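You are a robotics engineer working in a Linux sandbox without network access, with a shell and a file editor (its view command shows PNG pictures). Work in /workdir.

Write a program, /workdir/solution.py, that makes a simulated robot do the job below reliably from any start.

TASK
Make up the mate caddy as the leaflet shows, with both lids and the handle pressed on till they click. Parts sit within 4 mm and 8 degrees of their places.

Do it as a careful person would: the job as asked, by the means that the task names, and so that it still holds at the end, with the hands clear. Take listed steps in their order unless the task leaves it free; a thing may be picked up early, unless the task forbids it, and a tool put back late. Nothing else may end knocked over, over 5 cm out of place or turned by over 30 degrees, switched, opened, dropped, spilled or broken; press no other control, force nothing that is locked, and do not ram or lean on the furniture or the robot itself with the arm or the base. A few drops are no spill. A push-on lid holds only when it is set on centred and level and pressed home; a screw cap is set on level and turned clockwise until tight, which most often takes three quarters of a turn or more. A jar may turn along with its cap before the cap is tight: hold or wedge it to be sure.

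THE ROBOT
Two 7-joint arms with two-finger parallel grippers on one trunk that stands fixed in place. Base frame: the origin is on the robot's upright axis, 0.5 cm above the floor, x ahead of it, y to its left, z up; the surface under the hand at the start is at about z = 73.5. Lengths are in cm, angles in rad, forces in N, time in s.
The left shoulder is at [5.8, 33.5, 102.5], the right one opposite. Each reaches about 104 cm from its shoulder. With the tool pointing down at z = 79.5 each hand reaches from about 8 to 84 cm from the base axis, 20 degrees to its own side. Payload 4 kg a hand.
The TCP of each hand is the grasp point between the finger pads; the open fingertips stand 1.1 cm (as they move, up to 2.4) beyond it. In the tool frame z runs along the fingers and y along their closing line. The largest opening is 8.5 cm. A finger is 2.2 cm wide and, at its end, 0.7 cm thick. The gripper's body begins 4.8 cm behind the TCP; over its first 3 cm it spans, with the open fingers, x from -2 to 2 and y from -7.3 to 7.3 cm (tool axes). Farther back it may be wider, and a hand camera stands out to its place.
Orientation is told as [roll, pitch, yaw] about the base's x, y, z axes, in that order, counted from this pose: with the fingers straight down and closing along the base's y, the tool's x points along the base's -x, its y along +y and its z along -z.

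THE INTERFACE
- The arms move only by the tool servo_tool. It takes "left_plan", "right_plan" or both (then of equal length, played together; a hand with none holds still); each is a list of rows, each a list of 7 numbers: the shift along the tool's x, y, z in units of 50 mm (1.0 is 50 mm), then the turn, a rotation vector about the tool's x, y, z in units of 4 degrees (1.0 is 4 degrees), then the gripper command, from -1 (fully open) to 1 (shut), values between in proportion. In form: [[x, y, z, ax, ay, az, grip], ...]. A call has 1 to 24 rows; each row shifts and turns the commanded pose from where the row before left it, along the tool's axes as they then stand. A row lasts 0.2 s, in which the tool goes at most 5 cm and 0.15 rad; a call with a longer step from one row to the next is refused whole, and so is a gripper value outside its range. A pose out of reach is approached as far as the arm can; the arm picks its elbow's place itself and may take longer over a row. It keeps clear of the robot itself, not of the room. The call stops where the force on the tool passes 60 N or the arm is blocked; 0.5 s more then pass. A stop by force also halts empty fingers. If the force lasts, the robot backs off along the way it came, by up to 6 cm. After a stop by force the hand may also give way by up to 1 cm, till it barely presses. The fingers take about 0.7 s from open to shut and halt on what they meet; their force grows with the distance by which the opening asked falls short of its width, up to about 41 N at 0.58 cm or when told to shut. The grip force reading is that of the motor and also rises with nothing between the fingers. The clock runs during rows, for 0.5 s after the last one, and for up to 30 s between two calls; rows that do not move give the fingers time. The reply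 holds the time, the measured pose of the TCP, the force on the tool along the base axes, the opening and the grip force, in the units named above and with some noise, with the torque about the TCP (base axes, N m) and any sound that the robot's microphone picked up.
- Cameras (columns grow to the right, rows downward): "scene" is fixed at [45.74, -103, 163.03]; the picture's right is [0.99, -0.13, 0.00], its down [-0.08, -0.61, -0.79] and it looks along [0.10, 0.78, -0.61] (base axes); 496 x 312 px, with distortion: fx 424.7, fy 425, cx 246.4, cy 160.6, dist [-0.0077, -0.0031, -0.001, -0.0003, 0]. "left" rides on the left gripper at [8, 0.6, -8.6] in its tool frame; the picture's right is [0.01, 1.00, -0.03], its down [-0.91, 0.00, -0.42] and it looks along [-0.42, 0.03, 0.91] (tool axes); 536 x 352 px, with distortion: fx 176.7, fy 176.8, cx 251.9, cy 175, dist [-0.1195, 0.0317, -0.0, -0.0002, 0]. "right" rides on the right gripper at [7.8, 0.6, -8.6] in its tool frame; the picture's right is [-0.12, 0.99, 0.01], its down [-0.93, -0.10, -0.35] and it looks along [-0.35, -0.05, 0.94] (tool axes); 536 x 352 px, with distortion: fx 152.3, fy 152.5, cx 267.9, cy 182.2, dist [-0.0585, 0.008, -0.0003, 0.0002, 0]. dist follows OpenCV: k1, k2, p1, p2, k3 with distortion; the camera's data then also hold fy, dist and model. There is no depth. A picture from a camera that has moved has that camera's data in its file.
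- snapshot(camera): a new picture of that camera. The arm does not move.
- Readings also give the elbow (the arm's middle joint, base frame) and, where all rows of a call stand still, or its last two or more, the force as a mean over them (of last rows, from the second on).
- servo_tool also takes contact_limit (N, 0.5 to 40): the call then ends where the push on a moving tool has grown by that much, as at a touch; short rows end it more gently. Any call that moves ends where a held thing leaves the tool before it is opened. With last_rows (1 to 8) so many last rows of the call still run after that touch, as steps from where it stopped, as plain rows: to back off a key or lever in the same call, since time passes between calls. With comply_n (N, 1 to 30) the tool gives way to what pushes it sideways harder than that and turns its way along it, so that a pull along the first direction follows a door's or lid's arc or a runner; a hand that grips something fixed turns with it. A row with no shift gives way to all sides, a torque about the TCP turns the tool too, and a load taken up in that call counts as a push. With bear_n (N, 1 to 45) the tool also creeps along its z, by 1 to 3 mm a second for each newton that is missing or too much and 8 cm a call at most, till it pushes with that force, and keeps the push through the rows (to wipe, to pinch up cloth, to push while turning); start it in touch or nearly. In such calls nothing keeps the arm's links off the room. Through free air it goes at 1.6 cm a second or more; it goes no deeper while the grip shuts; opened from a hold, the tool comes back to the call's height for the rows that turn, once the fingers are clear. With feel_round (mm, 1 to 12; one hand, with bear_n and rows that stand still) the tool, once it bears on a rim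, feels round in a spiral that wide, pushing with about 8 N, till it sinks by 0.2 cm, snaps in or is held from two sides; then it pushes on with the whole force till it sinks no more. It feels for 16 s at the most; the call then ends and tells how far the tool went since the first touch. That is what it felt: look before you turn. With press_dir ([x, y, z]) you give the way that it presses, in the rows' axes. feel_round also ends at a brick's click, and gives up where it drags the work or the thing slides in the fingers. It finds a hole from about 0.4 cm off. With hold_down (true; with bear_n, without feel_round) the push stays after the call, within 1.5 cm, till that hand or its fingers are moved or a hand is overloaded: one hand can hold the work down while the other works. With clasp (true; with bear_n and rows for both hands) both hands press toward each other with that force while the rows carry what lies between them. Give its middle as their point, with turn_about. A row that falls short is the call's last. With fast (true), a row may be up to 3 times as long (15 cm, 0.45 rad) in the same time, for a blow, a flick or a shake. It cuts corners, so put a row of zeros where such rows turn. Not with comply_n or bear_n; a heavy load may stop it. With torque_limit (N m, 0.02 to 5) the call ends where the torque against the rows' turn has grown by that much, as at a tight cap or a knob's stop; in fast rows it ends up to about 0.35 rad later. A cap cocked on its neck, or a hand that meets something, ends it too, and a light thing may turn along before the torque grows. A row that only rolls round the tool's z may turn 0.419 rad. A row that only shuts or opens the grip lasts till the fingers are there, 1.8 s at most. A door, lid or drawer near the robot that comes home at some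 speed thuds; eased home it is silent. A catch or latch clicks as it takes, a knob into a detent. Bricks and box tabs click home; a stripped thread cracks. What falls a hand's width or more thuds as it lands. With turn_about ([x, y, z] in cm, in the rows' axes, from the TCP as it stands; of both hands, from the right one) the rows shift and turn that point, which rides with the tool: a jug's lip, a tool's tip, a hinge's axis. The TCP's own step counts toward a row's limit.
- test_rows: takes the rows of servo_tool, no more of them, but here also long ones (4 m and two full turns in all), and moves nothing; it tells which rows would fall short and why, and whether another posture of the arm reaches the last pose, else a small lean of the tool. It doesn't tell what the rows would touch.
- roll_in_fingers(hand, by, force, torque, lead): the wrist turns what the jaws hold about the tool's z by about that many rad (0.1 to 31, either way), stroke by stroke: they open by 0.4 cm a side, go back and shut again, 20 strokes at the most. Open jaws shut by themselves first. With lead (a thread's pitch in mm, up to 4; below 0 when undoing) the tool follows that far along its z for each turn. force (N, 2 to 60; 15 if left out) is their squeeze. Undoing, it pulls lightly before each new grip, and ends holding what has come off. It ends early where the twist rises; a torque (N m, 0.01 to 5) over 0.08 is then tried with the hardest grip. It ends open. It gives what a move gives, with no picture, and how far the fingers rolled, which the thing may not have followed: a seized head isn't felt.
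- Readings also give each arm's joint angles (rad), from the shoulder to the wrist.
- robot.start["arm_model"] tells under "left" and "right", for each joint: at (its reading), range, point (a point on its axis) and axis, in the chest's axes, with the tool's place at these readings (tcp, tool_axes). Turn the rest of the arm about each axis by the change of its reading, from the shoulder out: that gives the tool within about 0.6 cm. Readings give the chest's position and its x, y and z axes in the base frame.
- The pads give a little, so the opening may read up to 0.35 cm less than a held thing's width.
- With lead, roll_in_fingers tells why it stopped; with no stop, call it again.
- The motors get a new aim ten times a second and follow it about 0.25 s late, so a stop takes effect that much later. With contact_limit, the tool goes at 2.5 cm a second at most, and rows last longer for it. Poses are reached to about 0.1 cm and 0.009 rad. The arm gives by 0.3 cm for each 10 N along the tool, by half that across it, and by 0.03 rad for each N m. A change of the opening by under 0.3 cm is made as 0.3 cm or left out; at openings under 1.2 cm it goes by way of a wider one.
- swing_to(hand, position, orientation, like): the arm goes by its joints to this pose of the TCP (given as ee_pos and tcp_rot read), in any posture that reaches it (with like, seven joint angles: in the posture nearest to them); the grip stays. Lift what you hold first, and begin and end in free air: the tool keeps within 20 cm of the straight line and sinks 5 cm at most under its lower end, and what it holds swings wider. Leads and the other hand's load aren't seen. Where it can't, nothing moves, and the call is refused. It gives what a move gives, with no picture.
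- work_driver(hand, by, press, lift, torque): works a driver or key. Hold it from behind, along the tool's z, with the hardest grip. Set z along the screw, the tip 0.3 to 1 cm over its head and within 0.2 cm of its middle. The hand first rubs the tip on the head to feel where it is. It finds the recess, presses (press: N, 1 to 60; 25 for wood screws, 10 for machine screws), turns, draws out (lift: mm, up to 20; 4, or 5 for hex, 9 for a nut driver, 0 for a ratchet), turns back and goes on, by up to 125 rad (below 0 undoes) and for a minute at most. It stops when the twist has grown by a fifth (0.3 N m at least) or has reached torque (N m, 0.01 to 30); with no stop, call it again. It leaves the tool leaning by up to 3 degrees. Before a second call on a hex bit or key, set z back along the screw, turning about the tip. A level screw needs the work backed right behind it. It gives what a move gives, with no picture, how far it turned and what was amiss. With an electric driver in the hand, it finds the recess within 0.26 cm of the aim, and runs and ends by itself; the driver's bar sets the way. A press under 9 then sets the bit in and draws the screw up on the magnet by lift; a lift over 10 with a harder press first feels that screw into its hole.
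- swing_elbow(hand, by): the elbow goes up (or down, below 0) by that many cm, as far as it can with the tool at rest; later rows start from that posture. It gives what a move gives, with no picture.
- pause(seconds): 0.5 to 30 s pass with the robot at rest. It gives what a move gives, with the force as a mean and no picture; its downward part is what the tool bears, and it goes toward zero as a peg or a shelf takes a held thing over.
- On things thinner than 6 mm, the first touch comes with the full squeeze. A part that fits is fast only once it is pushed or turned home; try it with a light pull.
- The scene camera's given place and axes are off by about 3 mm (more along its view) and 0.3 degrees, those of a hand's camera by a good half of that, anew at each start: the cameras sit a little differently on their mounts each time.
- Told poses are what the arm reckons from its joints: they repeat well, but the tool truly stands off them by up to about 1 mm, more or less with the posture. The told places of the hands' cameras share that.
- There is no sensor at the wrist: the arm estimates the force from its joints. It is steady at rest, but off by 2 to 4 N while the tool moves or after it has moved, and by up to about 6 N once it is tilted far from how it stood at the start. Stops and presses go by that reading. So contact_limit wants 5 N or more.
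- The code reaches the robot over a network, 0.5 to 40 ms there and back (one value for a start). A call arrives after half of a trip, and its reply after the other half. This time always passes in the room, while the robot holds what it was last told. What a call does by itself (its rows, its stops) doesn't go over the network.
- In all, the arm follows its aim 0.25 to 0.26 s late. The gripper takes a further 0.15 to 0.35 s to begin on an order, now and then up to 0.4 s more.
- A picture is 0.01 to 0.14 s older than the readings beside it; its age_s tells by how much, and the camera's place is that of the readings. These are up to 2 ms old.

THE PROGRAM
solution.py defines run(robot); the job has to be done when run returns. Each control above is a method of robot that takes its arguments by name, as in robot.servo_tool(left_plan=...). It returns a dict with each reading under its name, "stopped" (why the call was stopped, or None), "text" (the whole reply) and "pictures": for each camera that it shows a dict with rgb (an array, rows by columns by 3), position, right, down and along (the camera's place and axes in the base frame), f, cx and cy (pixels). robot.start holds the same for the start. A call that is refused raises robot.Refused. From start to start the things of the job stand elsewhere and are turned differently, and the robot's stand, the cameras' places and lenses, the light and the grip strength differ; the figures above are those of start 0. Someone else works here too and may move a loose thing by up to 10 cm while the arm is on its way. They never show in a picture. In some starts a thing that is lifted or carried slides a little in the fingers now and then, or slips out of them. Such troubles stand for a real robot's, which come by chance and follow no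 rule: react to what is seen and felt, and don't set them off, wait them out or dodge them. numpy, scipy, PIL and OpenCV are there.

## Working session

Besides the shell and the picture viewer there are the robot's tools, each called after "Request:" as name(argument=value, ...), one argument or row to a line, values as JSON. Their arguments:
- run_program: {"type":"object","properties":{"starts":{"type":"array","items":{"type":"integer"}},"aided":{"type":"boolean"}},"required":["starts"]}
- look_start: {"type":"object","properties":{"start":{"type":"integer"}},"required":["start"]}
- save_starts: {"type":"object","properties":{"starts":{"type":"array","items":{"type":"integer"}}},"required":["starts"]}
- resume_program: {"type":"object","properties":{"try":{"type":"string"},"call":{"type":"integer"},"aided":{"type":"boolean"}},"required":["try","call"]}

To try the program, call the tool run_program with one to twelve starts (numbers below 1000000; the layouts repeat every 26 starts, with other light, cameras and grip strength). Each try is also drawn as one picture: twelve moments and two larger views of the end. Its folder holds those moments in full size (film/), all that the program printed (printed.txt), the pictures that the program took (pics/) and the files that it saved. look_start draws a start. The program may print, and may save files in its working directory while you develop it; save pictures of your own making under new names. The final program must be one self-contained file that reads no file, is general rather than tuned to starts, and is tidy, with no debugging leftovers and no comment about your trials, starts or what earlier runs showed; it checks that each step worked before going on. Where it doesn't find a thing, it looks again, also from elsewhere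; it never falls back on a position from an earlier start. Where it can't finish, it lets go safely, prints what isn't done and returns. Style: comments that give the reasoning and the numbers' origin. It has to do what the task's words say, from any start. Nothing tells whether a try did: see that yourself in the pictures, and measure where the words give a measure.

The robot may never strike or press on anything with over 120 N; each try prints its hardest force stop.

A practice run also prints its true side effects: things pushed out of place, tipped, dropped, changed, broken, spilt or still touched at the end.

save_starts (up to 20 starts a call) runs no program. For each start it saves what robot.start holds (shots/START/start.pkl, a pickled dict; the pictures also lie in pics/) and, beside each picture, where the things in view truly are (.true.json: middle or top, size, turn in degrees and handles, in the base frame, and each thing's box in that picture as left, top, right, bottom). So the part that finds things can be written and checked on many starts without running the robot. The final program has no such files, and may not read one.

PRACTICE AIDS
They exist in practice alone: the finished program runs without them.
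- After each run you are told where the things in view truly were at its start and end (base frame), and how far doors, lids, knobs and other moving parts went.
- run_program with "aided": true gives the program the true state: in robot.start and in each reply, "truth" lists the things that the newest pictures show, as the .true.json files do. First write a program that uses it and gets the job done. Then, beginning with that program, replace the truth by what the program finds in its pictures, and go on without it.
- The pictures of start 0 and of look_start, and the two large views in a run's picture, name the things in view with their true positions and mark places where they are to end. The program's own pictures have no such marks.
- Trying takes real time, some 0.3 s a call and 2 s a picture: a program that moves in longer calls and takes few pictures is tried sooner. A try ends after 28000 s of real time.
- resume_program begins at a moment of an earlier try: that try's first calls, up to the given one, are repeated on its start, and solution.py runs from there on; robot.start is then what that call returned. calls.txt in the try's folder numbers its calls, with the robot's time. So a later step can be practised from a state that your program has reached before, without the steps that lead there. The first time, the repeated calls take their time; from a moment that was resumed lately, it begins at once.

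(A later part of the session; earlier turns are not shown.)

```bash
cd /workdir/dev; wc -l src/*.py *.py; cat src/a_geom.py src/b_shapes.py
```

```text
   93 src/a_geom.py
  249 src/b_shapes.py
  249 src/c_see.py
   78 src/c_then_scene.py
  198 src/d_arm.py
  306 src/e_plan.py
  153 src/f_job.py
   26 base0.py
   17 close8.py
   67 devtail.py
   43 dims.py
    4 ed.py
  122 geofit.py
   55 lab.py
   10 mont.py
   18 probe.py
   12 slides.py
    7 t1.py
   16 t2.py
   12 t3.py
   15 t4.py
   30 truthscene.py
   25 util.py
 1805 total
import copy
import itertools
from dataclasses import dataclass
from functools import cache, partial
from typing import Callable

import cv2
import numpy as np
from scipy.sparse import csr_matrix
from scipy.sparse.csgraph import dijkstra
from scipy.spatial import cKDTree
from scipy.spatial.transform import Rotation

# ----------------------------------------------------------------------------
# Poses. A pose is a 4x4 matrix; lengths are in cm, angles in rad.
# ----------------------------------------------------------------------------

DEG = np.pi / 180
EX, EY, UP = np.eye(3)


def pose(at=(0, 0, 0), axes=None):
    m = np.eye(4)
    m[:3, 3] = at
    if axes is not None:
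        m[:3, :3] = axes
    return m


def turn(vector):
    return Rotation.from_rotvec(vector).as_matrix()


def turn_vector(axes):
    return Rotation.from_matrix(axes).as_rotvec()


def inverse(m):
    return pose(-m[:3, :3].T @ m[:3, 3], m[:3, :3].T)


def apply(m, points):
    """Carry points by one pose, or by each of a stack of poses."""
    points = np.asarray(points, float)
    if m.ndim == 2:
        return points @ m[:3, :3].T + m[:3, 3]
    return points @ m[:, :3, :3].transpose(0, 2, 1) + m[:, None, :3, 3]


def shifted(m, by):
    m = m.copy()
    m[..., :3, 3] += by
    return m


def nudged(m, step):
    """Shift a pose by step[:3] and turn it about its origin by step[3:]."""
    return pose(m[:3, 3] + step[:3], turn(step[3:]) @ m[:3, :3])


def offset(m, ref):
    """The step that nudges ref into m."""
    return np.r_[m[:3, 3] - ref[:3, 3], turn_vector(m[:3, :3] @ ref[:3, :3].T)]


def length(v):
    return np.linalg.norm(v, axis=-1)


def unit(v):
    v = np.asarray(v, float)
    return v / np.maximum(length(v), 1e-9)[..., None]


def lean(m):
    """Angle between a pose's z and the vertical."""
    return np.arccos(np.clip(m[..., 2, 2], -1, 1))


def spread(a, b, spacing, least=1):
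    """Evenly spaced points between a and b, the ends left out."""
    a, b = np.asarray(a, float), np.asarray(b, float)
    n = max(least, int(round(length(b - a) / spacing)))
    return a + (np.arange(n)[:, None] + 0.5) / n * (b - a)


def circle(radius, spacing):
    """Points on a level circle about the origin, and the tangents there."""
    n = max(8, int(round(2 * np.pi * radius / spacing)))
    a = np.arange(n) * 2 * np.pi / n
    return radius * np.c_[np.cos(a), np.sin(a), 0 * a], np.c_[-np.sin(a), np.cos(a), 0 * a]


# ----------------------------------------------------------------------------
# Shapes. One model serves for seeing a thing and for keeping clear of it.
# ----------------------------------------------------------------------------

def edge_table(points, tangents, face_a, face_b, sharp):
    """Rows of: point, tangent, the normals of the two faces that meet there,
    and whether it is a crease (else it shows only as an outline)."""
    columns = [np.broadcast_to(c, points.shape) for c in (points, tangents, face_a, face_b)]
    return np.c_[(*columns, np.full(len(points), float(sharp)))]


class Block:
    def __init__(self, x, y, z, place=np.eye(4)):
        low, high = np.sort([x, y, z]).T
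        self.half = (high - low) / 2
        self.place = place @ pose((high + low) / 2)
        self.back = inverse(self.place)

    def distance(self, points):
        q = np.abs(apply(self.back, points)) - self.half
        return length(np.maximum(q, 0)) + np.minimum(q.max(-1), 0)

    def edges(self, spacing):
        for k, sa, sb in itertools.product(range(3), (1, -1), (1, -1)):
            along, a, b = np.roll(np.eye(3), -k, 0) * [[1], [sa], [sb]]
            points = spread((a + b - along) * self.half, (a + b + along) * self.half, spacing)
            yield edge_table(points, along, a, b, True)


class Turned:
    """A body of revolution about its z. The profile lists (radius, height)
    from the axis at the bottom, round the outside, back to the axis."""

    CELL = 0.02  # cm; pitch of the table of distances to the profile
    FACETS = 48  # an outline is then right to 0.2 % of the radius

    def __init__(self, profile, place=np.eye(4)):
        self.profile = np.array(profile, float)
        self.place, self.back = place, inverse(place)
        self.low, self.high = self.profile.min(0), self.profile.max(0)
        ticks = [np.arange(a, b + 2 * self.CELL, self.CELL) for a, b in zip(self.low, self.high)]
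        grid = np.stack(np.meshgrid(*ticks, indexing="ij"), -1)
        gap, inside = np.full(grid.shape[:2], np.inf), np.zeros(grid.shape[:2], bool)
        for a, b in zip(self.profile, self.profile[1:]):
            share = np.clip((grid - a) @ (b - a) / ((b - a) @ (b - a)), 0, 1)
            gap = np.minimum(gap, length(grid - a - share[..., None] * (b - a)))
            if a[1] != b[1]:
                crossing = a[0] + (grid[..., 1] - a[1]) / (b[1] - a[1]) * (b[0] - a[0])
                inside ^= ((a[1] > grid[..., 1]) != (b[1] > grid[..., 1])) & (grid[..., 0] < crossing)
        self.table = np.where(inside, -gap, gap)

    def distance(self, points):
        q = apply(self.back, points)
        flat = np.stack([np.hypot(q[..., 0], q[..., 1]), q[..., 2]], -1)
        near = np.clip(flat, self.low, self.high)
        cell = np.rint((near - self.low) / self.CELL).astype(int)
        within, beyond = self.table[cell[..., 0], cell[..., 1]], length(flat - near)
        return np.where(beyond > 0, np.hypot(np.maximum(within, 0), beyond), within)

    def edges(self, spacing):
        steps = unit(np.diff(self.profile, axis=0))

        def normals(step, radial):
            return step[1] * radial - step[0] * UP

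        for (r, z), before, after in zip(self.profile[1:-1], steps, steps[1:]):
            points, tangents = circle(r, min(spacing, 0.4))
            yield edge_table(points + z * UP, tangents, normals(before, points / r),
                             normals(after, points / r), before @ after < np.cos(35 * DEG))
        half = turn(UP * np.pi / self.FACETS)
        for radial in circle(1, 2 * np.pi / self.FACETS)[0]:
            for a, b, step in zip(self.profile, self.profile[1:], steps):
                if b[1] - a[1] > spacing / 2:
                    points = spread(a[0] * radial + a[1] * UP, b[0] * radial + b[1] * UP, spacing)
                    yield edge_table(points, step[0] * radial + step[1] * UP,
                                     normals(step, half @ radial), normals(step, half.T @ radial), False)


def rod(radius, low, high, place=np.eye(4)):
    return Turned([(0, low), (radius, low), (radius, high), (0, high)], place)


class Shape:
    """Solids less hollows, with sample points along all of its edges."""

    def __init__(self, solids, hollows=(), spacing=0.4, marks=()):
        self.solids, self.hollows = solids, hollows
        tables = list(marks)
        for body in (*solids, *hollows):
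            rows = np.vstack(list(body.edges(spacing)))
            rows[:, :3] = apply(body.place, rows[:, :3])
            rows[:, 3:12] = (rows[:, 3:12].reshape(-1, 3) @ body.place[:3, :3].T).reshape(-1, 9)
            if body in hollows:  # its rims lie where it breaks out of the first solid
                levels = np.clip(rows[:, 2], 0, 2 * solids[0].half[2])
                kept = (levels == rows[:, 2]) | (rows[:, 5] == 0)
                rows[:, 2] = levels
                rows = rows[kept]
            if isinstance(body, Block) or body in hollows:
                rows = self.true_edges(rows)
            tables.append(rows)
        rows = np.vstack(tables)
        self.points, self.tangents, self.face_a, self.face_b = np.split(rows[:, :12], 4, 1)
        self.sharp = rows[:, 12] > 0
        self.low, self.high = self.points.min(0), self.points.max(0)
        self.middle = (self.low + self.high) / 2
        self.skin = self.points[np.unique(np.rint(self.points / 1.5), axis=0, return_index=True)[1]]

    def true_edges(self, rows):
        """Where bodies join, many of their right-angled edges are none of the
        whole. A true one has material in one or three of its four quarters."""
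        signs = np.array([(1, 1), (1, -1), (-1, 1), (-1, -1)])
        filled = np.array([self.distance(rows[:, :3] + 0.06 * (a * rows[:, 6:9] + b * rows[:, 9:12])) < 0
                           for a, b in signs])
        count = filled.sum(0)
        outward = np.where((count == 1)[:, None], -signs[filled.argmax(0)], signs[filled.argmin(0)])
        rows[:, 6:12] *= np.repeat(outward, 3, 1)
        return rows[count % 2 == 1]

    def distance(self, points):
        d = np.min([body.distance(points) for body in self.solids], 0)
        for body in self.hollows:
            d = np.maximum(d, -body.distance(points))
        return d

    def facing(self, eyes):
        """For each eye: which samples lie on an outline, and which on a crease
        that is turned towards it."""
        a = eyes @ self.face_a.T > (self.points * self.face_a).sum(1)
        b = eyes @ self.face_b.T > (self.points * self.face_b).sum(1)
        return a != b, a & b & self.sharp

    def hides(self, points, eye):
        """Which lines of sight from the points to the eye pass through it."""
        way = unit(eye - points)
        way[way == 0] = 1e-9
        ends = np.sort([(self.low - points) / way, (self.high - points) / way], 0)
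        first = np.maximum(ends[0].max(1), 0.1)
        last = np.minimum(ends[1].min(1), length(eye - points))
        pace = 0.15  # less than the thinnest wall
        ray, k = np.nonzero(np.arange(0, max(np.max(last - first, initial=0), pace), pace)
                            < (last - first)[:, None])
        struck = self.distance(points[ray] + (first[ray] + k * pace)[:, None] * way[ray]) < -0.025
        return np.bincount(ray[struck], minlength=len(points)) > 0


# The parts at scale 1, measured in close pictures; the set as a whole comes
# some percent larger or smaller. Each has its origin in the middle of its
# underside. The box's x points to the end with the tube, the plate's x to the
# large well.
WELLS = [(-7.47, 2.68), (-0.38, 2.68), (7.0, 2.95)]  # x and radius
TUBE = np.array([8.5, -6.25, 0])
FLOOR, LEDGE, WALL = 0.8, 3.6, 5.0  # heights in the box
TIN_HEIGHT, PLUG = 7.8, 0.7  # a lid's plug goes that far into its tin
BAR_HEIGHT, SOCKET_FLOOR = 16.0, 1.4
BOARD_HEIGHT = 1.2

BOX = Shape(
    [Block((-12.4, 12.4), (-5.2, 5.2), (0, WALL)),
     Block((-13.7, 13.7), (-1.33, 1.33), (1.0, WALL)),
     Turned([(0, 0), (1.05, 0), (1.05, 6), (0.75, 6), (0.75, FLOOR), (0, FLOOR)], pose(TUBE))],
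    [Block((-11.7, 11.7), (-4.5, 4.5), (LEDGE, 9)),
     *(Block((-10.9, 10.9), (-4.5, 4.5), z) for z in ((FLOOR, 9), (LEDGE - 0.5, LEDGE))),
     *(Block((12.65 * end, 13.45 * end), (-1.1, 1.1), (SOCKET_FLOOR, 9)) for end in (1, -1))],
    spacing=0.5)
PLATE = Shape([Block((-11.53, 11.53), (-4.33, 4.33), (0, 0.6))],
              [rod(r, -2, 3, pose(x * EX)) for x, r in WELLS], spacing=0.5)
TIN = Shape([Turned([(0, 0), (2.4, 0), (2.6, 0.25), (2.6, TIN_HEIGHT), (2.4, TIN_HEIGHT),
                     (2.4, 0.3), (0, 0.3)])])
LID = Shape([Turned([(0, 0), (2.05, 0), (2.28, 0.25), (2.28, PLUG), (2.7, PLUG), (2.7, 1.05), (0.77, 1.25),
                     (0.79, 2.68), (0.69, 2.8), (0, 2.8)])], spacing=0.25)


def collar_mark(radius, height):
    points, tangents = circle(radius, 0.4)
    return edge_table(points + height * UP, tangents, points / radius, points / radius, True)


GOURD = Shape([Turned([(0, 0), (1.7, 0), (2.62, 1.6), (2.87, 3.4), (2.6, 5.4), (2.34, 6.4), (2.5, 7.8),
                       (2.15, 7.8), (2.0, 6.4), (2.4, 3.4), (2.1, 1.8), (1.3, 0.8), (0, 0.3)])],
              marks=[collar_mark(2.35, 6.4)])
BOMBILLA = Shape([Turned([(0, 0), (0.3, 0), (0.58, 0.45), (0.58, 3.45), (0.35, 3.55), (0.35, 9.5), (0.62, 9.75),
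                          (0.62, 11.75), (0.35, 12.0), (0.35, 15.5), (0, 15.5)])], spacing=0.3)
HANDLE = Shape([*(Block((12.8 * end, 13.3 * end), (-0.95, 0.95), (0, 17)) for end in (1, -1)),
                rod(0.9, -12.8, 12.8, pose(BAR_HEIGHT * UP, turn(EY * np.pi / 2)))], spacing=0.6)
BOARD = Shape([Block((-14.5, 14.5), (-6.5, 6.5), (0, BOARD_HEIGHT)),
               *(Block((12.2 * end, 13.9 * end), (1.0, 4.0), (1, 2.9)) for end in (1, -1)),
               Turned([(0, BOARD_HEIGHT), (1.3, BOARD_HEIGHT), (1.3, 5.2), (0.8, 5.2),
                       (0.8, BOARD_HEIGHT + 0.01), (0, BOARD_HEIGHT + 0.01)], pose(-4.5 * EY))], spacing=0.8)
LEAFLET = Shape([Block((-19.5, 19.5), (0, 0.3), (0, 29.5), pose(axes=turn(-EX * 34 * DEG)))], spacing=1.5)


GREEN, DARK, PALE, AMBER, WHITE, WIRY = range(6)  # tints; bare steel has none, but is full of edges


class Patch:
    """A part of a shape that has one tint: points in it, and in the air round it."""

    def __init__(self, tint, body):
        corners = apply(body.place, np.vstack(list(body.edges(1.0)))[:, :3])
        points = np.random.default_rng(0).uniform(corners.min(0) - 1.5, corners.max(0) + 1.5, (30000, 3))
        gaps = body.distance(points)
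        self.tint = tint
        self.solid, self.air = self.scatter(points[gaps < -0.1], 28), self.scatter(points[abs(gaps - 1.3) < 0.2], 60)
        self.outward = unit(np.stack([body.distance(self.air + e) - body.distance(self.air - e)
                                      for e in 0.2 * np.eye(3)], -1))

    @staticmethod
    def scatter(points, count):
        chosen, gaps = [], np.full(len(points), np.inf)
        for _ in range(count):
            chosen.append(points[gaps.argmax()])
            gaps = np.minimum(gaps, length(points - chosen[-1]))
        return np.array(chosen)


class Thing:
    """A thing on the table. Its pose is None while it isn't known."""

    def __init__(self, name, shape, *patches):
        self.name, self.shape, self.patches = name, shape, patches
        self.round = isinstance(shape.solids[0], Turned)
        self.pose, self.scale = None, 1.0
        self.seated = False

    def own(self, points, at=None):
        """Points of the room in the shape's own axes and units."""
        return apply(inverse(self.pose if at is None else at), points) / self.scale

    def distance(self, points, within=4.0):
        """Distance to its surface; from `within` on, only a lower bound."""
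        q = self.own(points)
        d = length(q - np.clip(q, self.shape.low, self.shape.high))
        near = d < within
        d[near] = np.maximum(self.shape.distance(q[near]), np.where(d[near] > 0, d[near], -np.inf))
        return d * self.scale

    def skin(self, at):
        return apply(at, self.shape.skin * self.scale)

    def apart(self, a, b):
        """How far its ends move from pose a to pose b."""
        ends = np.array(list(itertools.product(*zip(self.shape.low, self.shape.high))))
        ends *= self.scale * (UP if self.round else 1)
        return length(apply(a, ends) - apply(b, ends)).max()

    def middle(self):
        return apply(self.pose, self.shape.middle * self.scale)
```

```bash
cd /workdir/dev; cat src/c_see.py src/c_then_scene.py
```

```text
# ----------------------------------------------------------------------------
# Seeing. Colours tell roughly where a thing is; its exact pose is the one at
# which the edges of its model fall on edges in the pictures.
# ----------------------------------------------------------------------------

def ramp(x, low, high):
    return np.clip((x - low) / (high - low), 0, 1)


def sample(image, px, how=cv2.INTER_CUBIC):
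    px = px.astype(np.float32)
    return cv2.remap(image, px[..., 0], px[..., 1], how, borderMode=cv2.BORDER_REPLICATE)


class Camera:
    def __init__(self, shift, angle):
        self.trim = np.zeros(6)  # by how much it stands off its told pose, in its own axes,
        self.doubt = np.repeat([shift, angle], 3)  # and how large that is likely to be


class View:
    """One picture, its camera's place, and what the arms cover in it."""

    def __init__(self, camera, picture, arm_balls):
        self.camera = camera
        self.posture = Camera(0.04, 0.0012)  # the error of the arm's reckoning, its own for each picture
        self.told = pose(picture["position"], np.c_[picture["right"], picture["down"], picture["along"]])
        self.take_trim()
        self.focal = np.array([picture["f"], picture.get("fy", picture["f"])])
        self.centre = np.array([picture["cx"], picture["cy"]])
        self.lens = np.array(picture.get("dist", np.zeros(5)), float)
        self.rgb = cv2.GaussianBlur(np.asarray(picture["rgb"], np.float32), (0, 0), 0.5)
        self.size = np.array(self.rgb.shape[1::-1])
        light = cv2.GaussianBlur(self.rgb.mean(2), (0, 0), 4)[..., None] + 40
        self.slopes = [cv2.Scharr(self.rgb, -1, dx, 1 - dx, scale=1 / 32) / light for dx in (1, 0)]

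        # The lens formula holds only as far out as it keeps rising.
        k1, k2, _, _, k3 = self.lens
        true = np.linspace(0, 4, 400)
        seen = np.maximum.accumulate(true * (1 + k1 * true ** 2 + k2 * true ** 4 + k3 * true ** 6))
        spots = np.stack(np.meshgrid(*(np.arange(0, n, 2) + 0.5 for n in self.size)), -1)
        spots = (spots - self.centre) / self.focal
        spots = unit(spots) * np.interp(length(spots), seen[:seen.argmax()], true[:seen.argmax()])[..., None]
        self.widest = length(spots).max()
        self.arm_range = self.range_of(arm_balls, unit(np.dstack([spots, np.ones(spots.shape[:2])])))

    def take_trim(self):
        self.pose = self.told @ nudged(np.eye(4), self.camera.trim + self.posture.trim)
        self.back, self.eye = inverse(self.pose), self.pose[:3, 3]

    def range_of(self, balls, rays):
        """Along each ray, how far it is to the nearest ball."""
        nearest = np.full(rays.shape[:2], 1e3, np.float32)
        for centre, radius in zip(apply(self.back, balls[:, :3]), balls[:, 3]):
            if length(centre) > radius + 1.5:  # else it is the camera's own housing
                along, outside = rays @ centre, centre @ centre - radius ** 2
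                hit = along > np.sqrt(outside)
                nearest[hit] = np.minimum(nearest[hit], along[hit] - np.sqrt(along[hit] ** 2 - outside))
        return cv2.erode(nearest, np.ones((3, 3), np.uint8))

    def project(self, points):
        """Pixels for points of the room, and which are in view past the arms."""
        local = apply(self.back, points)
        k1, k2, p1, p2, k3 = self.lens
        depth = np.maximum(local[..., 2], 0.5)
        x, y = local[..., 0] / depth, local[..., 1] / depth
        r = np.minimum(x * x + y * y, 50)
        gain = 1 + r * (k1 + r * (k2 + r * k3)) + 2 * (p1 * y + p2 * x)
        u = (x * gain + p2 * r) * self.focal[0] + self.centre[0]
        v = (y * gain + p1 * r) * self.focal[1] + self.centre[1]
        inside = ((depth > 0.5) & (r < self.widest ** 2)
                  & (u > 2) & (v > 2) & (u < self.size[0] - 3) & (v < self.size[1] - 3))
        arm = self.arm_range[(v * inside / 2).astype(int), (u * inside / 2).astype(int)]
        return np.stack([u, v], -1), inside & (depth * np.sqrt(1 + r) + 0.5 < arm)

    def tints(self, table):
        """How much each pixel is of each tint. Colours are taken against the
        table's, which cancels the light and the camera's cast; the bounds lie
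        between the clusters that the materials then form (log ratios)."""
        px, seen = self.project(np.mgrid[34:88:2.0, -56:48:2.0, table:table + 0.5].reshape(3, -1).T)
        ground = np.median(sample(self.rgb, px[None, seen])[0] if seen.any() else self.rgb.reshape(-1, 3), 0)
        r, g, b = np.moveaxis(np.log((self.rgb + 6) / (ground + 6)), 2, 0)
        light, red = (r + g + b) / 3, ramp(r - g, 0.04, 0.12)
        green = ramp(g - r, 0.07, 0.17) * ramp(self.rgb[..., 1], 240, 220)
        dark = red * ramp(-light - 0.8 * (r - b), 0, 0.3)
        pale = ramp(r - b, 0.08, 0.2) * ramp(r - g, 0, 0.05) * ramp(light, -0.9, -0.55)
        amber = ramp(g - b, 0.3, 0.7) * ramp(r - g, 0, 0.08)
        white = np.maximum(ramp(b - r - 0.2 * light, 0.03, 0.09), ramp(light, -0.5, -0.8)) * (1 - green) * (1 - red)
        wiry = cv2.GaussianBlur(ramp(np.hypot(*self.slopes).mean(2), 0.015, 0.06), (0, 0), 1.5)
        return np.dstack([green, dark, pale, amber, white, wiry]).astype(np.float32)

    def visible(self, thing, blockers=()):
        """The numbers of the thing's edge samples that should show."""
        outline, crease = thing.shape.facing(thing.own(self.eye))
        rows = np.flatnonzero(outline | crease)
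        points = apply(thing.pose, thing.shape.points[rows] * thing.scale)
        sight = unit(points - self.eye)
        keep = self.project(points)[1]
        keep &= np.abs((thing.shape.tangents[rows] @ thing.pose[:3, :3].T * sight).sum(1)) < 0.97
        for other in blockers:
            keep[keep] = ~other.shape.hides(other.own(points[keep]), other.own(self.eye))
        return rows[keep]


class Matches:
    """A thing's edge samples in one view, and the picture's edges that run the
    same way on a short line across each. `slack` is how far off, in cm, the
    thing is thought to be."""

    TICKS = np.arange(-15, 16)

    def __init__(self, view, thing, rows, slack):
        self.view, self.thing = view, thing
        self.points = apply(thing.pose, thing.shape.points[rows] * thing.scale)
        tangents = thing.shape.tangents[rows] @ thing.pose[:3, :3].T
        self.across = unit(np.cross(self.points - view.eye, tangents))
        px, ahead, aside = view.project(self.points + 0.01 * np.stack([0 * tangents, tangents, self.across]))[0]
        normal = unit(ahead - px)[:, ::-1] * (1, -1)
        zoom = ((aside - px) * normal).sum(1, keepdims=True) / 0.01  # pixels to a cm
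        normal, zoom = normal * np.sign(zoom), np.maximum(np.abs(zoom), 0.1)
        blur = np.clip(slack * zoom, 0.7, 9)
        pace = np.maximum(blur / 6, 0.5)
        dx, dy = (sample(s, px[:, None] + (pace * self.TICKS)[..., None] * normal[:, None]) for s in view.slopes)
        nx, ny = normal.T.astype(np.float32)[..., None, None]
        step, skew = ((a * a) @ np.full(3, 1 / 3, np.float32) for a in (dx * nx + dy * ny, dy * nx - dx * ny))
        contrast = np.sqrt(np.maximum(step - 4 * skew, 0))[:, 1:-1]  # none left at 27 degrees askew
        before, here, after = (np.sqrt(step[:, k:k + contrast.shape[1]]) for k in range(3))
        peak = (here > before) & (here >= after)
        fine = peak * 0.5 * (after - before) / np.maximum(2 * here - before - after, 1e-6)
        self.offsets = (self.TICKS[1:-1] + fine) * pace / zoom
        # The table's mottling stays under 1 % a pixel; white against it gives 4 %.
        self.strength = peak * ramp(contrast, 0.006, 0.02) * contrast / (contrast + 0.02)
        self.blur = blur / zoom
        # Neighbouring samples err alike, so each counts for much less than its own sharpness.
        self.noise = np.hypot(1.2 / zoom[:, 0], 0.12)

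    def misses(self, moved):
        """Once the samples have moved across by that much: how far each is from
        its edge, and the weight of that."""
        gaps = self.offsets - moved[:, None]
        pull = self.strength * np.exp(-0.5 * (gaps / self.blur) ** 2)
        total = pull.sum(1) + 1e-9
        return (pull * gaps).sum(1) / total, total / (total + 0.25) / self.noise ** 2

    def found(self):
        """For each sample, how much better an edge lies on it than beside it."""
        on, *beside = ((self.strength * np.exp(-0.5 * (self.offsets / self.blur - k) ** 2)).max(1)
                       for k in (0, -6, -3, 3, 6))
        return on - np.mean(beside, 0)

    def by_thing(self):
        """How far the samples move across as the thing shifts, turns and grows."""
        arms = self.points - self.thing.pose[:3, 3]
        return np.c_[self.across, np.cross(arms, self.across), (arms * self.across).sum(1) / self.thing.scale]

    def by_camera(self):
        axes = self.view.pose[:3, :3]
        return -np.c_[self.across @ axes, np.cross(self.points - self.view.eye, self.across) @ axes]


def match(thing, views, slack, blockers=()):
    shown = [(view, view.visible(thing, blockers)) for view in views]
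    return [Matches(view, thing, rows, slack) for view, rows in shown if len(rows) > 2]


class Belief:
    """What is known of a pose beforehand. The doubts hold along and about the
    axes of `frame`; by default those of the room, through the thing's origin."""

    def __init__(self, at, shift, angle, frame=None, scale=1e-5):
        self.pose, frame = at, pose(at[:3, 3]) if frame is None else frame
        self.weigh = np.eye(7)
        self.weigh[:6, :6] = np.kron(np.eye(2), frame[:3, :3].T)
        self.weigh[:3, 3:6] = np.cross(frame[:3, 3] - at[:3, 3], frame[:3, :3].T)
        self.weigh /= np.r_[np.broadcast_to(shift, 3), np.broadcast_to(angle, 3), scale][:, None]


@dataclass
class Sighting:
    pose: np.ndarray
    scale: float
    support: float  # the share of the expected edges that were found, less chance
    count: int  # how many edge samples were expected


FINE = 0.06  # cm; about how true the models are


def fit(thing, views, belief, start=None, slack=0.4, blockers=()):
    """Draw the thing's model onto the edges, with ever less slack."""
    trial = copy.copy(thing)
    trial.pose = belief.pose if start is None else start
    blockers = [trial if other is thing else other for other in blockers]
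    slacks = np.geomspace(slack, FINE, 2 + int(np.log(slack / FINE) / 0.45))
    for k, slack in enumerate(slacks):
        if k in (0, len(slacks) - 2):
            shown = [(view, rows) for view in views if len(rows := view.visible(trial, blockers)) > 2]
        if not shown:
            return Sighting(trial.pose, trial.scale, 0.0, 0)
        matches = [Matches(view, trial, rows, slack) for view, rows in shown]
        slopes = [m.by_thing() for m in matches]
        off = np.r_[offset(trial.pose, belief.pose), trial.scale - thing.scale]
        step = np.zeros(7)
        for _ in range(4):
            curvature = belief.weigh.T @ belief.weigh
            pull = -curvature @ (off + step)
            for m, slope in zip(matches, slopes):
                miss, weight = m.misses(slope @ step)
                curvature += slope.T * weight @ slope
                pull += slope.T @ (weight * miss)
            step += np.linalg.solve(curvature, pull)
        trial.pose, trial.scale = nudged(trial.pose, step[:6]), trial.scale + step[6]
    found = np.concatenate([Matches(view, trial, rows, FINE).found() for view, rows in shown])
    return Sighting(trial.pose, trial.scale, found.sum() / (len(found) + 25), len(found))


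def calibrate(things, views):
    """Fit the things' poses, their common scale and the cameras' true places
    all together. A camera's error turns with the hand and the things don't, so
    pictures from different sides tell them apart."""
    cameras = list(dict.fromkeys(c for view in views for c in (view.camera, view.posture)))
    columns = {owner: 1 + 6 * k + np.arange(6) for k, owner in enumerate([*things, *cameras])}
    for slack in (0.25, 0.16, 0.1, 0.07, FINE, FINE):
        matches = [m for thing in things for m in match(thing, views, slack, things)]
        stiffness, off = np.ones(1 + 6 * len(columns)), np.zeros(1 + 6 * len(columns))
        for camera in cameras:
            stiffness[columns[camera]], off[columns[camera]] = camera.doubt ** -2, camera.trim
        for thing in things:
            if lean(thing.pose) < 0.01:  # it stands flat on the table
                stiffness[columns[thing][3:5]] = 1e8
            stiffness[columns[thing][5]] = 100
        step = np.zeros_like(off)
        for _ in range(4):
            curvature, pull = np.diag(stiffness), -stiffness * (off + step)
            for m in matches:
                used = np.r_[columns[m.thing], 0, columns[m.view.camera], columns[m.view.posture]]
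                slope = np.c_[m.by_thing(), np.tile(m.by_camera(), 2)]
                miss, weight = m.misses(slope @ step[used])
                curvature[np.ix_(used, used)] += slope.T * weight @ slope
                pull[used] += slope.T @ (weight * miss)
            step += np.linalg.solve(curvature, pull)
        for thing in things:
            thing.pose, thing.scale = nudged(thing.pose, step[columns[thing]]), thing.scale + step[0]
        for camera in cameras:
            camera.trim += step[columns[camera]]
        for view in views:
            view.take_trim()


# ----------------------------------------------------------------------------
# What is where
# ----------------------------------------------------------------------------

def things_of_the_job():
    """The plainest come first: what is found can't be taken for something else."""
    knob = Patch(DARK, rod(0.8, 1.2, 2.8))
    return [Thing("mate caddy box", BOX, Patch(DARK, BOX.solids[0])),
            Thing("leaflet", LEAFLET, Patch(WHITE, LEAFLET.solids[0])),
            Thing("parts board", BOARD, Patch(PALE, BOARD.solids[0])),
            Thing("well plate", PLATE, Patch(PALE, PLATE.solids[0])),
            Thing("yerba tin", TIN, Patch(GREEN, rod(2.6, 0, TIN_HEIGHT))),
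            Thing("mate gourd", GOURD, Patch(DARK, rod(2.6, 0.5, 6.4))),
            Thing("sugar tin", TIN, Patch(WHITE, rod(2.6, 0, TIN_HEIGHT))),
            Thing("yerba tin lid", LID, Patch(GREEN, rod(2.7, PLUG, 1.1)), knob),
            Thing("sugar tin lid", LID, Patch(WHITE, rod(2.7, PLUG, 1.1)), knob),
            Thing("caddy handle", HANDLE, Patch(DARK, HANDLE.solids[2]),
                  *(Patch(WIRY, leg) for leg in HANDLE.solids[:2])),
            Thing("bombilla", BOMBILLA, Patch(AMBER, rod(0.62, 9.5, 12)), Patch(WIRY, rod(0.4, 0, 15.5)))]


class Census:
    """For a grid of points over the table, in what share of the pictures each
    is seen with each tint. Only where a thing really is do the pictures agree."""

    PITCH = 0.5

    def __init__(self, views, table, low, high):
        self.views, self.table = [(view, view.tints(table)) for view in views], table
        self.grid = np.moveaxis(np.mgrid[low[0]:high[0]:self.PITCH, low[1]:high[1]:self.PITCH, 0:1][..., 0], 0, -1)
        self.levels = {}

    def level(self, k):
        if k not in self.levels:
            total, count = np.zeros((*self.grid.shape[:2], 6), np.float32), np.float32(0.5)
            for view, tints in self.views:
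                px, seen = view.project(self.grid + (self.table + k * self.PITCH) * UP)
                u, v = np.rint(px[seen]).astype(int).T
                total[seen] += tints[v, u]
                count = count + seen
            self.levels[k] = np.moveaxis(total, 2, 0) / count
        return self.levels[k]

    def propose(self, thing, stances, count):
        """The likeliest poses, with their scores: the tint within each patch less
        that beside it. A stance is an attitude and the height of the origin."""
        rim = int((length(thing.shape.high - thing.shape.middle) * thing.scale + 2) / self.PITCH)
        nx, ny = self.grid.shape[:2]

        @cache
        def layer(k, tint):
            return np.pad(self.level(k)[tint], rim)

        peaks = []
        for axes, height in stances:
            at = pose((height - self.table) * UP - axes @ thing.shape.middle * thing.scale * (1, 1, 0), axes)
            score = np.zeros((nx, ny), np.float32)
            for patch in thing.patches:
                beside = patch.air[np.abs(patch.outward @ axes[2]) < 0.7]
                for points, sign in ((patch.solid, 1), (beside, -1)):
                    total = np.zeros_like(score)
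                    for i, j, k in (np.rint(apply(at, points * thing.scale) / self.PITCH).astype(int)
                                    + (rim, rim, 0)).tolist():
                        total += layer(k, patch.tint)[i:i + nx, j:j + ny]
                    score += total * (sign / len(points) / len(thing.patches))
            for _ in range(max(2, count // len(stances))):
                i, j = np.unravel_index(score.argmax(), score.shape)
                peaks.append((float(score[i, j]), shifted(at, self.grid[i, j] + self.table * UP)))
                score[max(i - 3, 0):i + 4, max(j - 3, 0):j + 4] = 0
        chosen = []
        for score, at in sorted(peaks, key=lambda peak: -peak[0]):
            if len(chosen) == count or score < max(0.03, 0.35 * chosen[0][0] if chosen else 0):
                break
            if all(thing.apart(at, other) > 1.5 for _, other in chosen):
                chosen.append((score, at))
        return chosen
```

```bash
cd /workdir/dev; cat src/d_arm.py
```

```text
# ----------------------------------------------------------------------------
# The arms
# ----------------------------------------------------------------------------

FULL_OPENING = 8.53
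TOOL_DOWN = np.diag([-1.0, 1.0, -1.0])  # the tool's axes at roll = pitch = yaw = 0
CAMERA_AT = np.array([8.0, 0.0, -8.5])  # in the tool's axes, as is
GAZE = unit([-0.2, 0, 1])  # the middle of what it sees past the fingers


class Setback(Exception):
    """A try at a step has failed, and the step is to be begun afresh."""


def fingertip(opening):
    """How far the tips stand beyond the TCP. They swing on links of 5.7 cm,
    from 1.1 cm when open to 2.4 cm when shut."""
    return 2.4 - 5.7 + np.sqrt(5.7 ** 2 - (opening / 2 - 0.6) ** 2)


def hand_balls(opening):
    """The hand as balls (x, y, z, radius) in the tool's axes."""
    tip, pad = fingertip(opening), opening / 2
    finger = [(x, pad + 0.4, tip - 0.4 - 0.6 * k, 0.4) for x in (-0.7, 0, 0.7) for k in range(6)]
    finger += [(0, pad + 0.75, tip - 2.2, 0.7), (0, pad + 0.95, tip - 3.4, 0.9)]
    for x in (-0.8, 0.8):
        finger += [(*p, 1.1) for p in np.linspace((x, pad + 1.1, tip - 5.0), (x, 1.3, -8.0), 4)]
    finger += [(*p, 1.5) for p in np.linspace((0, pad + 2.2, tip - 5.6), (0, 5.2 + 0.1 * pad, -8.5), 4)]
    body = [(x, y, -5.8, 1.1) for x in (-1.2, 1.2) for y in (-1.5, 0, 1.5)]
    body += [(0, 0, -8, 2.6), (0, 0, -10.8, 4.2)] + [(0, 0, z, 4.9) for z in range(-15, -32, -4)]
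    fittings = [(9.2, 0, -11.0, 2.6), (6, 0, -13, 2.2), (-5, 0, -12.5, 3.2), (6.5, 3, -18, 3), (6.5, -3, -18, 3)]
    finger = np.array(finger)
    return np.vstack([finger, finger * (1, -1, 1, 1), body, fittings])


def placed_balls(m, balls):
    return np.c_[apply(m, balls[:, :3]), balls[:, 3]]


def tool_axes(yaw, pitch=0.0):
    """Tool down, pitched about its closing line, then turned about the vertical."""
    return turn(UP * yaw) @ turn(EY * pitch) @ TOOL_DOWN


def line(start, end, pace, turn_pace=0.1):
    """Poses from start (left out) to end, at most pace cm apart."""
    step = offset(end, start)
    n = int(max(1, np.ceil(length(step[:3]) / pace), np.ceil(length(step[3:]) / turn_pace)))
    return [nudged(start, step * k / n) for k in range(1, n + 1)]


class Link:
    """The robot and its latest readings, shared by both arms."""

    def __init__(self, robot):
        self.robot, self.readings = robot, robot.start

    def call(self, control, **arguments):
        self.readings = getattr(self.robot, control)(**arguments)
        return self.readings


class Arm:
    def __init__(self, link, side):
        self.link, self.side = link, side
        start = link.robot.start
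        model = start["arm_model"][side]
        joints = np.array(model["point"])
        self.shoulder = np.r_[joints[0, :2], joints[1, 2]] + start["chest position"]
        self.upper, self.fore = length(joints[3] - joints[1]), length(joints[5] - joints[3])
        self.hand = length(model["tcp"] - joints[5])
        self.reach = self.upper + self.fore - 1.5  # leaves the elbow bent by 0.4 rad
        self.mirror = np.sign(self.shoulder[1])  # the right arm's rolling joints count the other way
        self.aim = self.tool  # the commanded pose, from which rows count
        self.asked = FULL_OPENING
        self.load = None  # the thing in the fingers,
        self.hold = None  # and its pose in the tool's axes
        self.heard = ""

    def reading(self, name):
        return np.array(self.link.readings[f"{self.side}_{name}"], float)

    @property
    def tool(self):
        return pose(self.reading("ee_pos"),
                    Rotation.from_euler("xyz", self.reading("tcp_rot")).as_matrix() @ TOOL_DOWN)

    @property
    def opening(self):
        return float(self.reading("grip_width"))

    def balls(self):
        """The whole arm as it stands."""
        tool, elbow = self.tool, self.reading("elbow")
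        joints = [tool[:3, 3] - self.hand * tool[:3, 2], elbow, self.shoulder, self.shoulder - 28 * UP]
        links = np.vstack([np.linspace(a, b, 9) for a, b in zip(joints, joints[1:])])
        return np.vstack([placed_balls(tool, hand_balls(self.opening)), np.c_[links, np.full(len(links), 5.8)]])

    def posture(self, tools):
        """Joint angles and elbow for tool poses, with the elbow at its highest:
        so the links stay far above the table."""
        y, z = tools[..., :3, 1], tools[..., :3, 2]
        wrist = tools[..., :3, 3] - self.hand * z - self.shoulder
        span, out = length(wrist), unit(wrist * (1, 1, 0))
        bend = np.arccos(np.clip((span ** 2 - self.upper ** 2 - self.fore ** 2)
                                 / (2 * self.upper * self.fore), -1, 1))
        lift = (np.arccos(wrist[..., 2] / span)
                - np.arctan2(self.fore * np.sin(bend), self.upper + self.fore * np.cos(bend)))
        upper, fore = (np.sin(a)[..., None] * out + np.cos(a)[..., None] * UP for a in (lift, lift + bend))
        elbow_axis, wrist_axis = np.cross(UP, out), unit(np.cross(fore, z))

        def roll(a, b, about):
            return self.mirror * np.arctan2((np.cross(a, b) * about).sum(-1), (a * b).sum(-1))

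        angles = [roll(out, EX, UP), lift, 0 * lift, bend, roll(elbow_axis, wrist_axis, fore),
                  np.arccos(np.clip((fore * z).sum(-1), -1, 1)), roll(-wrist_axis, y, z)]
        return np.stack(angles, -1), self.shoulder + self.upper * upper

    def strain(self, tools):
        """0 for an easy pose, growing towards the joints' limits, a straight
        elbow or a straight wrist, and infinite just short of them."""
        q = np.abs(self.posture(tools)[0])
        total = 0.0
        for joint, easy, limit in ((3, 0.65, 0.38), (3, 2.2, 2.45), (4, 1.6, 2.6), (5, 0.6, 0.3),
                                   (5, 1.8, 1.98), (6, 2.2, 2.9)):
            share = np.maximum((q[..., joint] - easy) / (limit - easy), 0)
            total = total + np.where(share > 1, np.inf, share ** 2)
        return total

    def drawn_in(self, tools):
        """The poses, each moved level towards the shoulder till it is in reach."""
        wrist = tools[..., :3, 3] - self.hand * tools[..., :3, 2] - self.shoulder
        level = wrist * (1, 1, 0)
        most = np.sqrt(np.maximum(self.reach ** 2 - wrist[..., 2] ** 2, 1))
        return shifted(tools, -unit(level) * np.maximum(length(level) - most, 0)[..., None])

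    def moved(self, reply):
        """Book-keeping after any motion. The joints' play puts the tool up to
        1 mm and 0.009 rad off its aim, now this way, now that, so a small
        difference is believed only by half."""
        self.heard += reply["text"].lower()
        miss = offset(self.tool, self.aim)
        small = length(miss[:3]) < 0.3 and length(miss[3:]) < 0.02
        self.aim = nudged(self.aim, miss * (0.5 if small else 1.0))
        if self.load:
            self.load.pose = self.tool @ self.hold
        return length(miss[:3]) < 1.0 and length(miss[3:]) < 0.06

    def follow(self, poses, **options):
        """Go through the poses, a row for each. False if stopped or short."""
        for first in range(0, len(poses), 24):
            chain = [self.aim, *poses[first:first + 24]]
            steps = [inverse(a) @ b for a, b in zip(chain, chain[1:])]
            grip = float(np.clip(1 - 2 * self.asked / FULL_OPENING, -1, 1))
            rows = [np.r_[s[:3, 3] / 5, turn_vector(s[:3, :3]) / (4 * DEG), grip].tolist() for s in steps]
            reply = self.link.call("servo_tool", **{self.side + "_plan": rows}, **options)
            self.aim = chain[-1]
            if reply["stopped"]:  # the aim then lies on the way, as far as the tool got
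                way = [p for a, b in zip(chain, chain[1:]) for p in line(a, b, 0.05, 0.01)]
                self.aim = min(way, key=lambda p, at=self.tool: np.abs(p - at).sum())
            if not self.moved(reply) or reply["stopped"]:
                return False
        return True

    def go(self, tool, pace=1.5, **options):
        return self.follow(line(self.aim, tool, pace), **options)

    def settle(self, tool, points=((0, 0, 2),), within=0.08):
        """Go to a pose and trim till the given points of the tool are there."""
        for _ in range(4):
            self.go(tool, 1.0)
            if length(apply(self.tool, points) - apply(tool, points)).max() < within:
                break

    def set_opening(self, opening):
        self.asked = min(max(opening, 0.0), FULL_OPENING)
        self.follow([self.aim])

    def swing(self, tool):
        """Go by the joints, into the elbow-up posture."""
        try:
            reply = self.link.call(
                "swing_to", hand=self.side, position=tool[:3, 3].tolist(), like=self.posture(tool)[0].tolist(),
                orientation=Rotation.from_matrix(tool[:3, :3] @ TOOL_DOWN).as_euler("xyz").tolist())
        except self.link.robot.Refused:
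            return False
        self.aim = tool
        return self.moved(reply)

    def raise_elbow(self):
        """Rows let the elbow drift; put it back where the plans expect it."""
        if self.posture(self.tool)[1][2] - self.reading("elbow")[2] > 2.5:
            try:
                self.moved(self.link.call("swing_elbow", hand=self.side, by=20))
            except self.link.robot.Refused:
                pass
```

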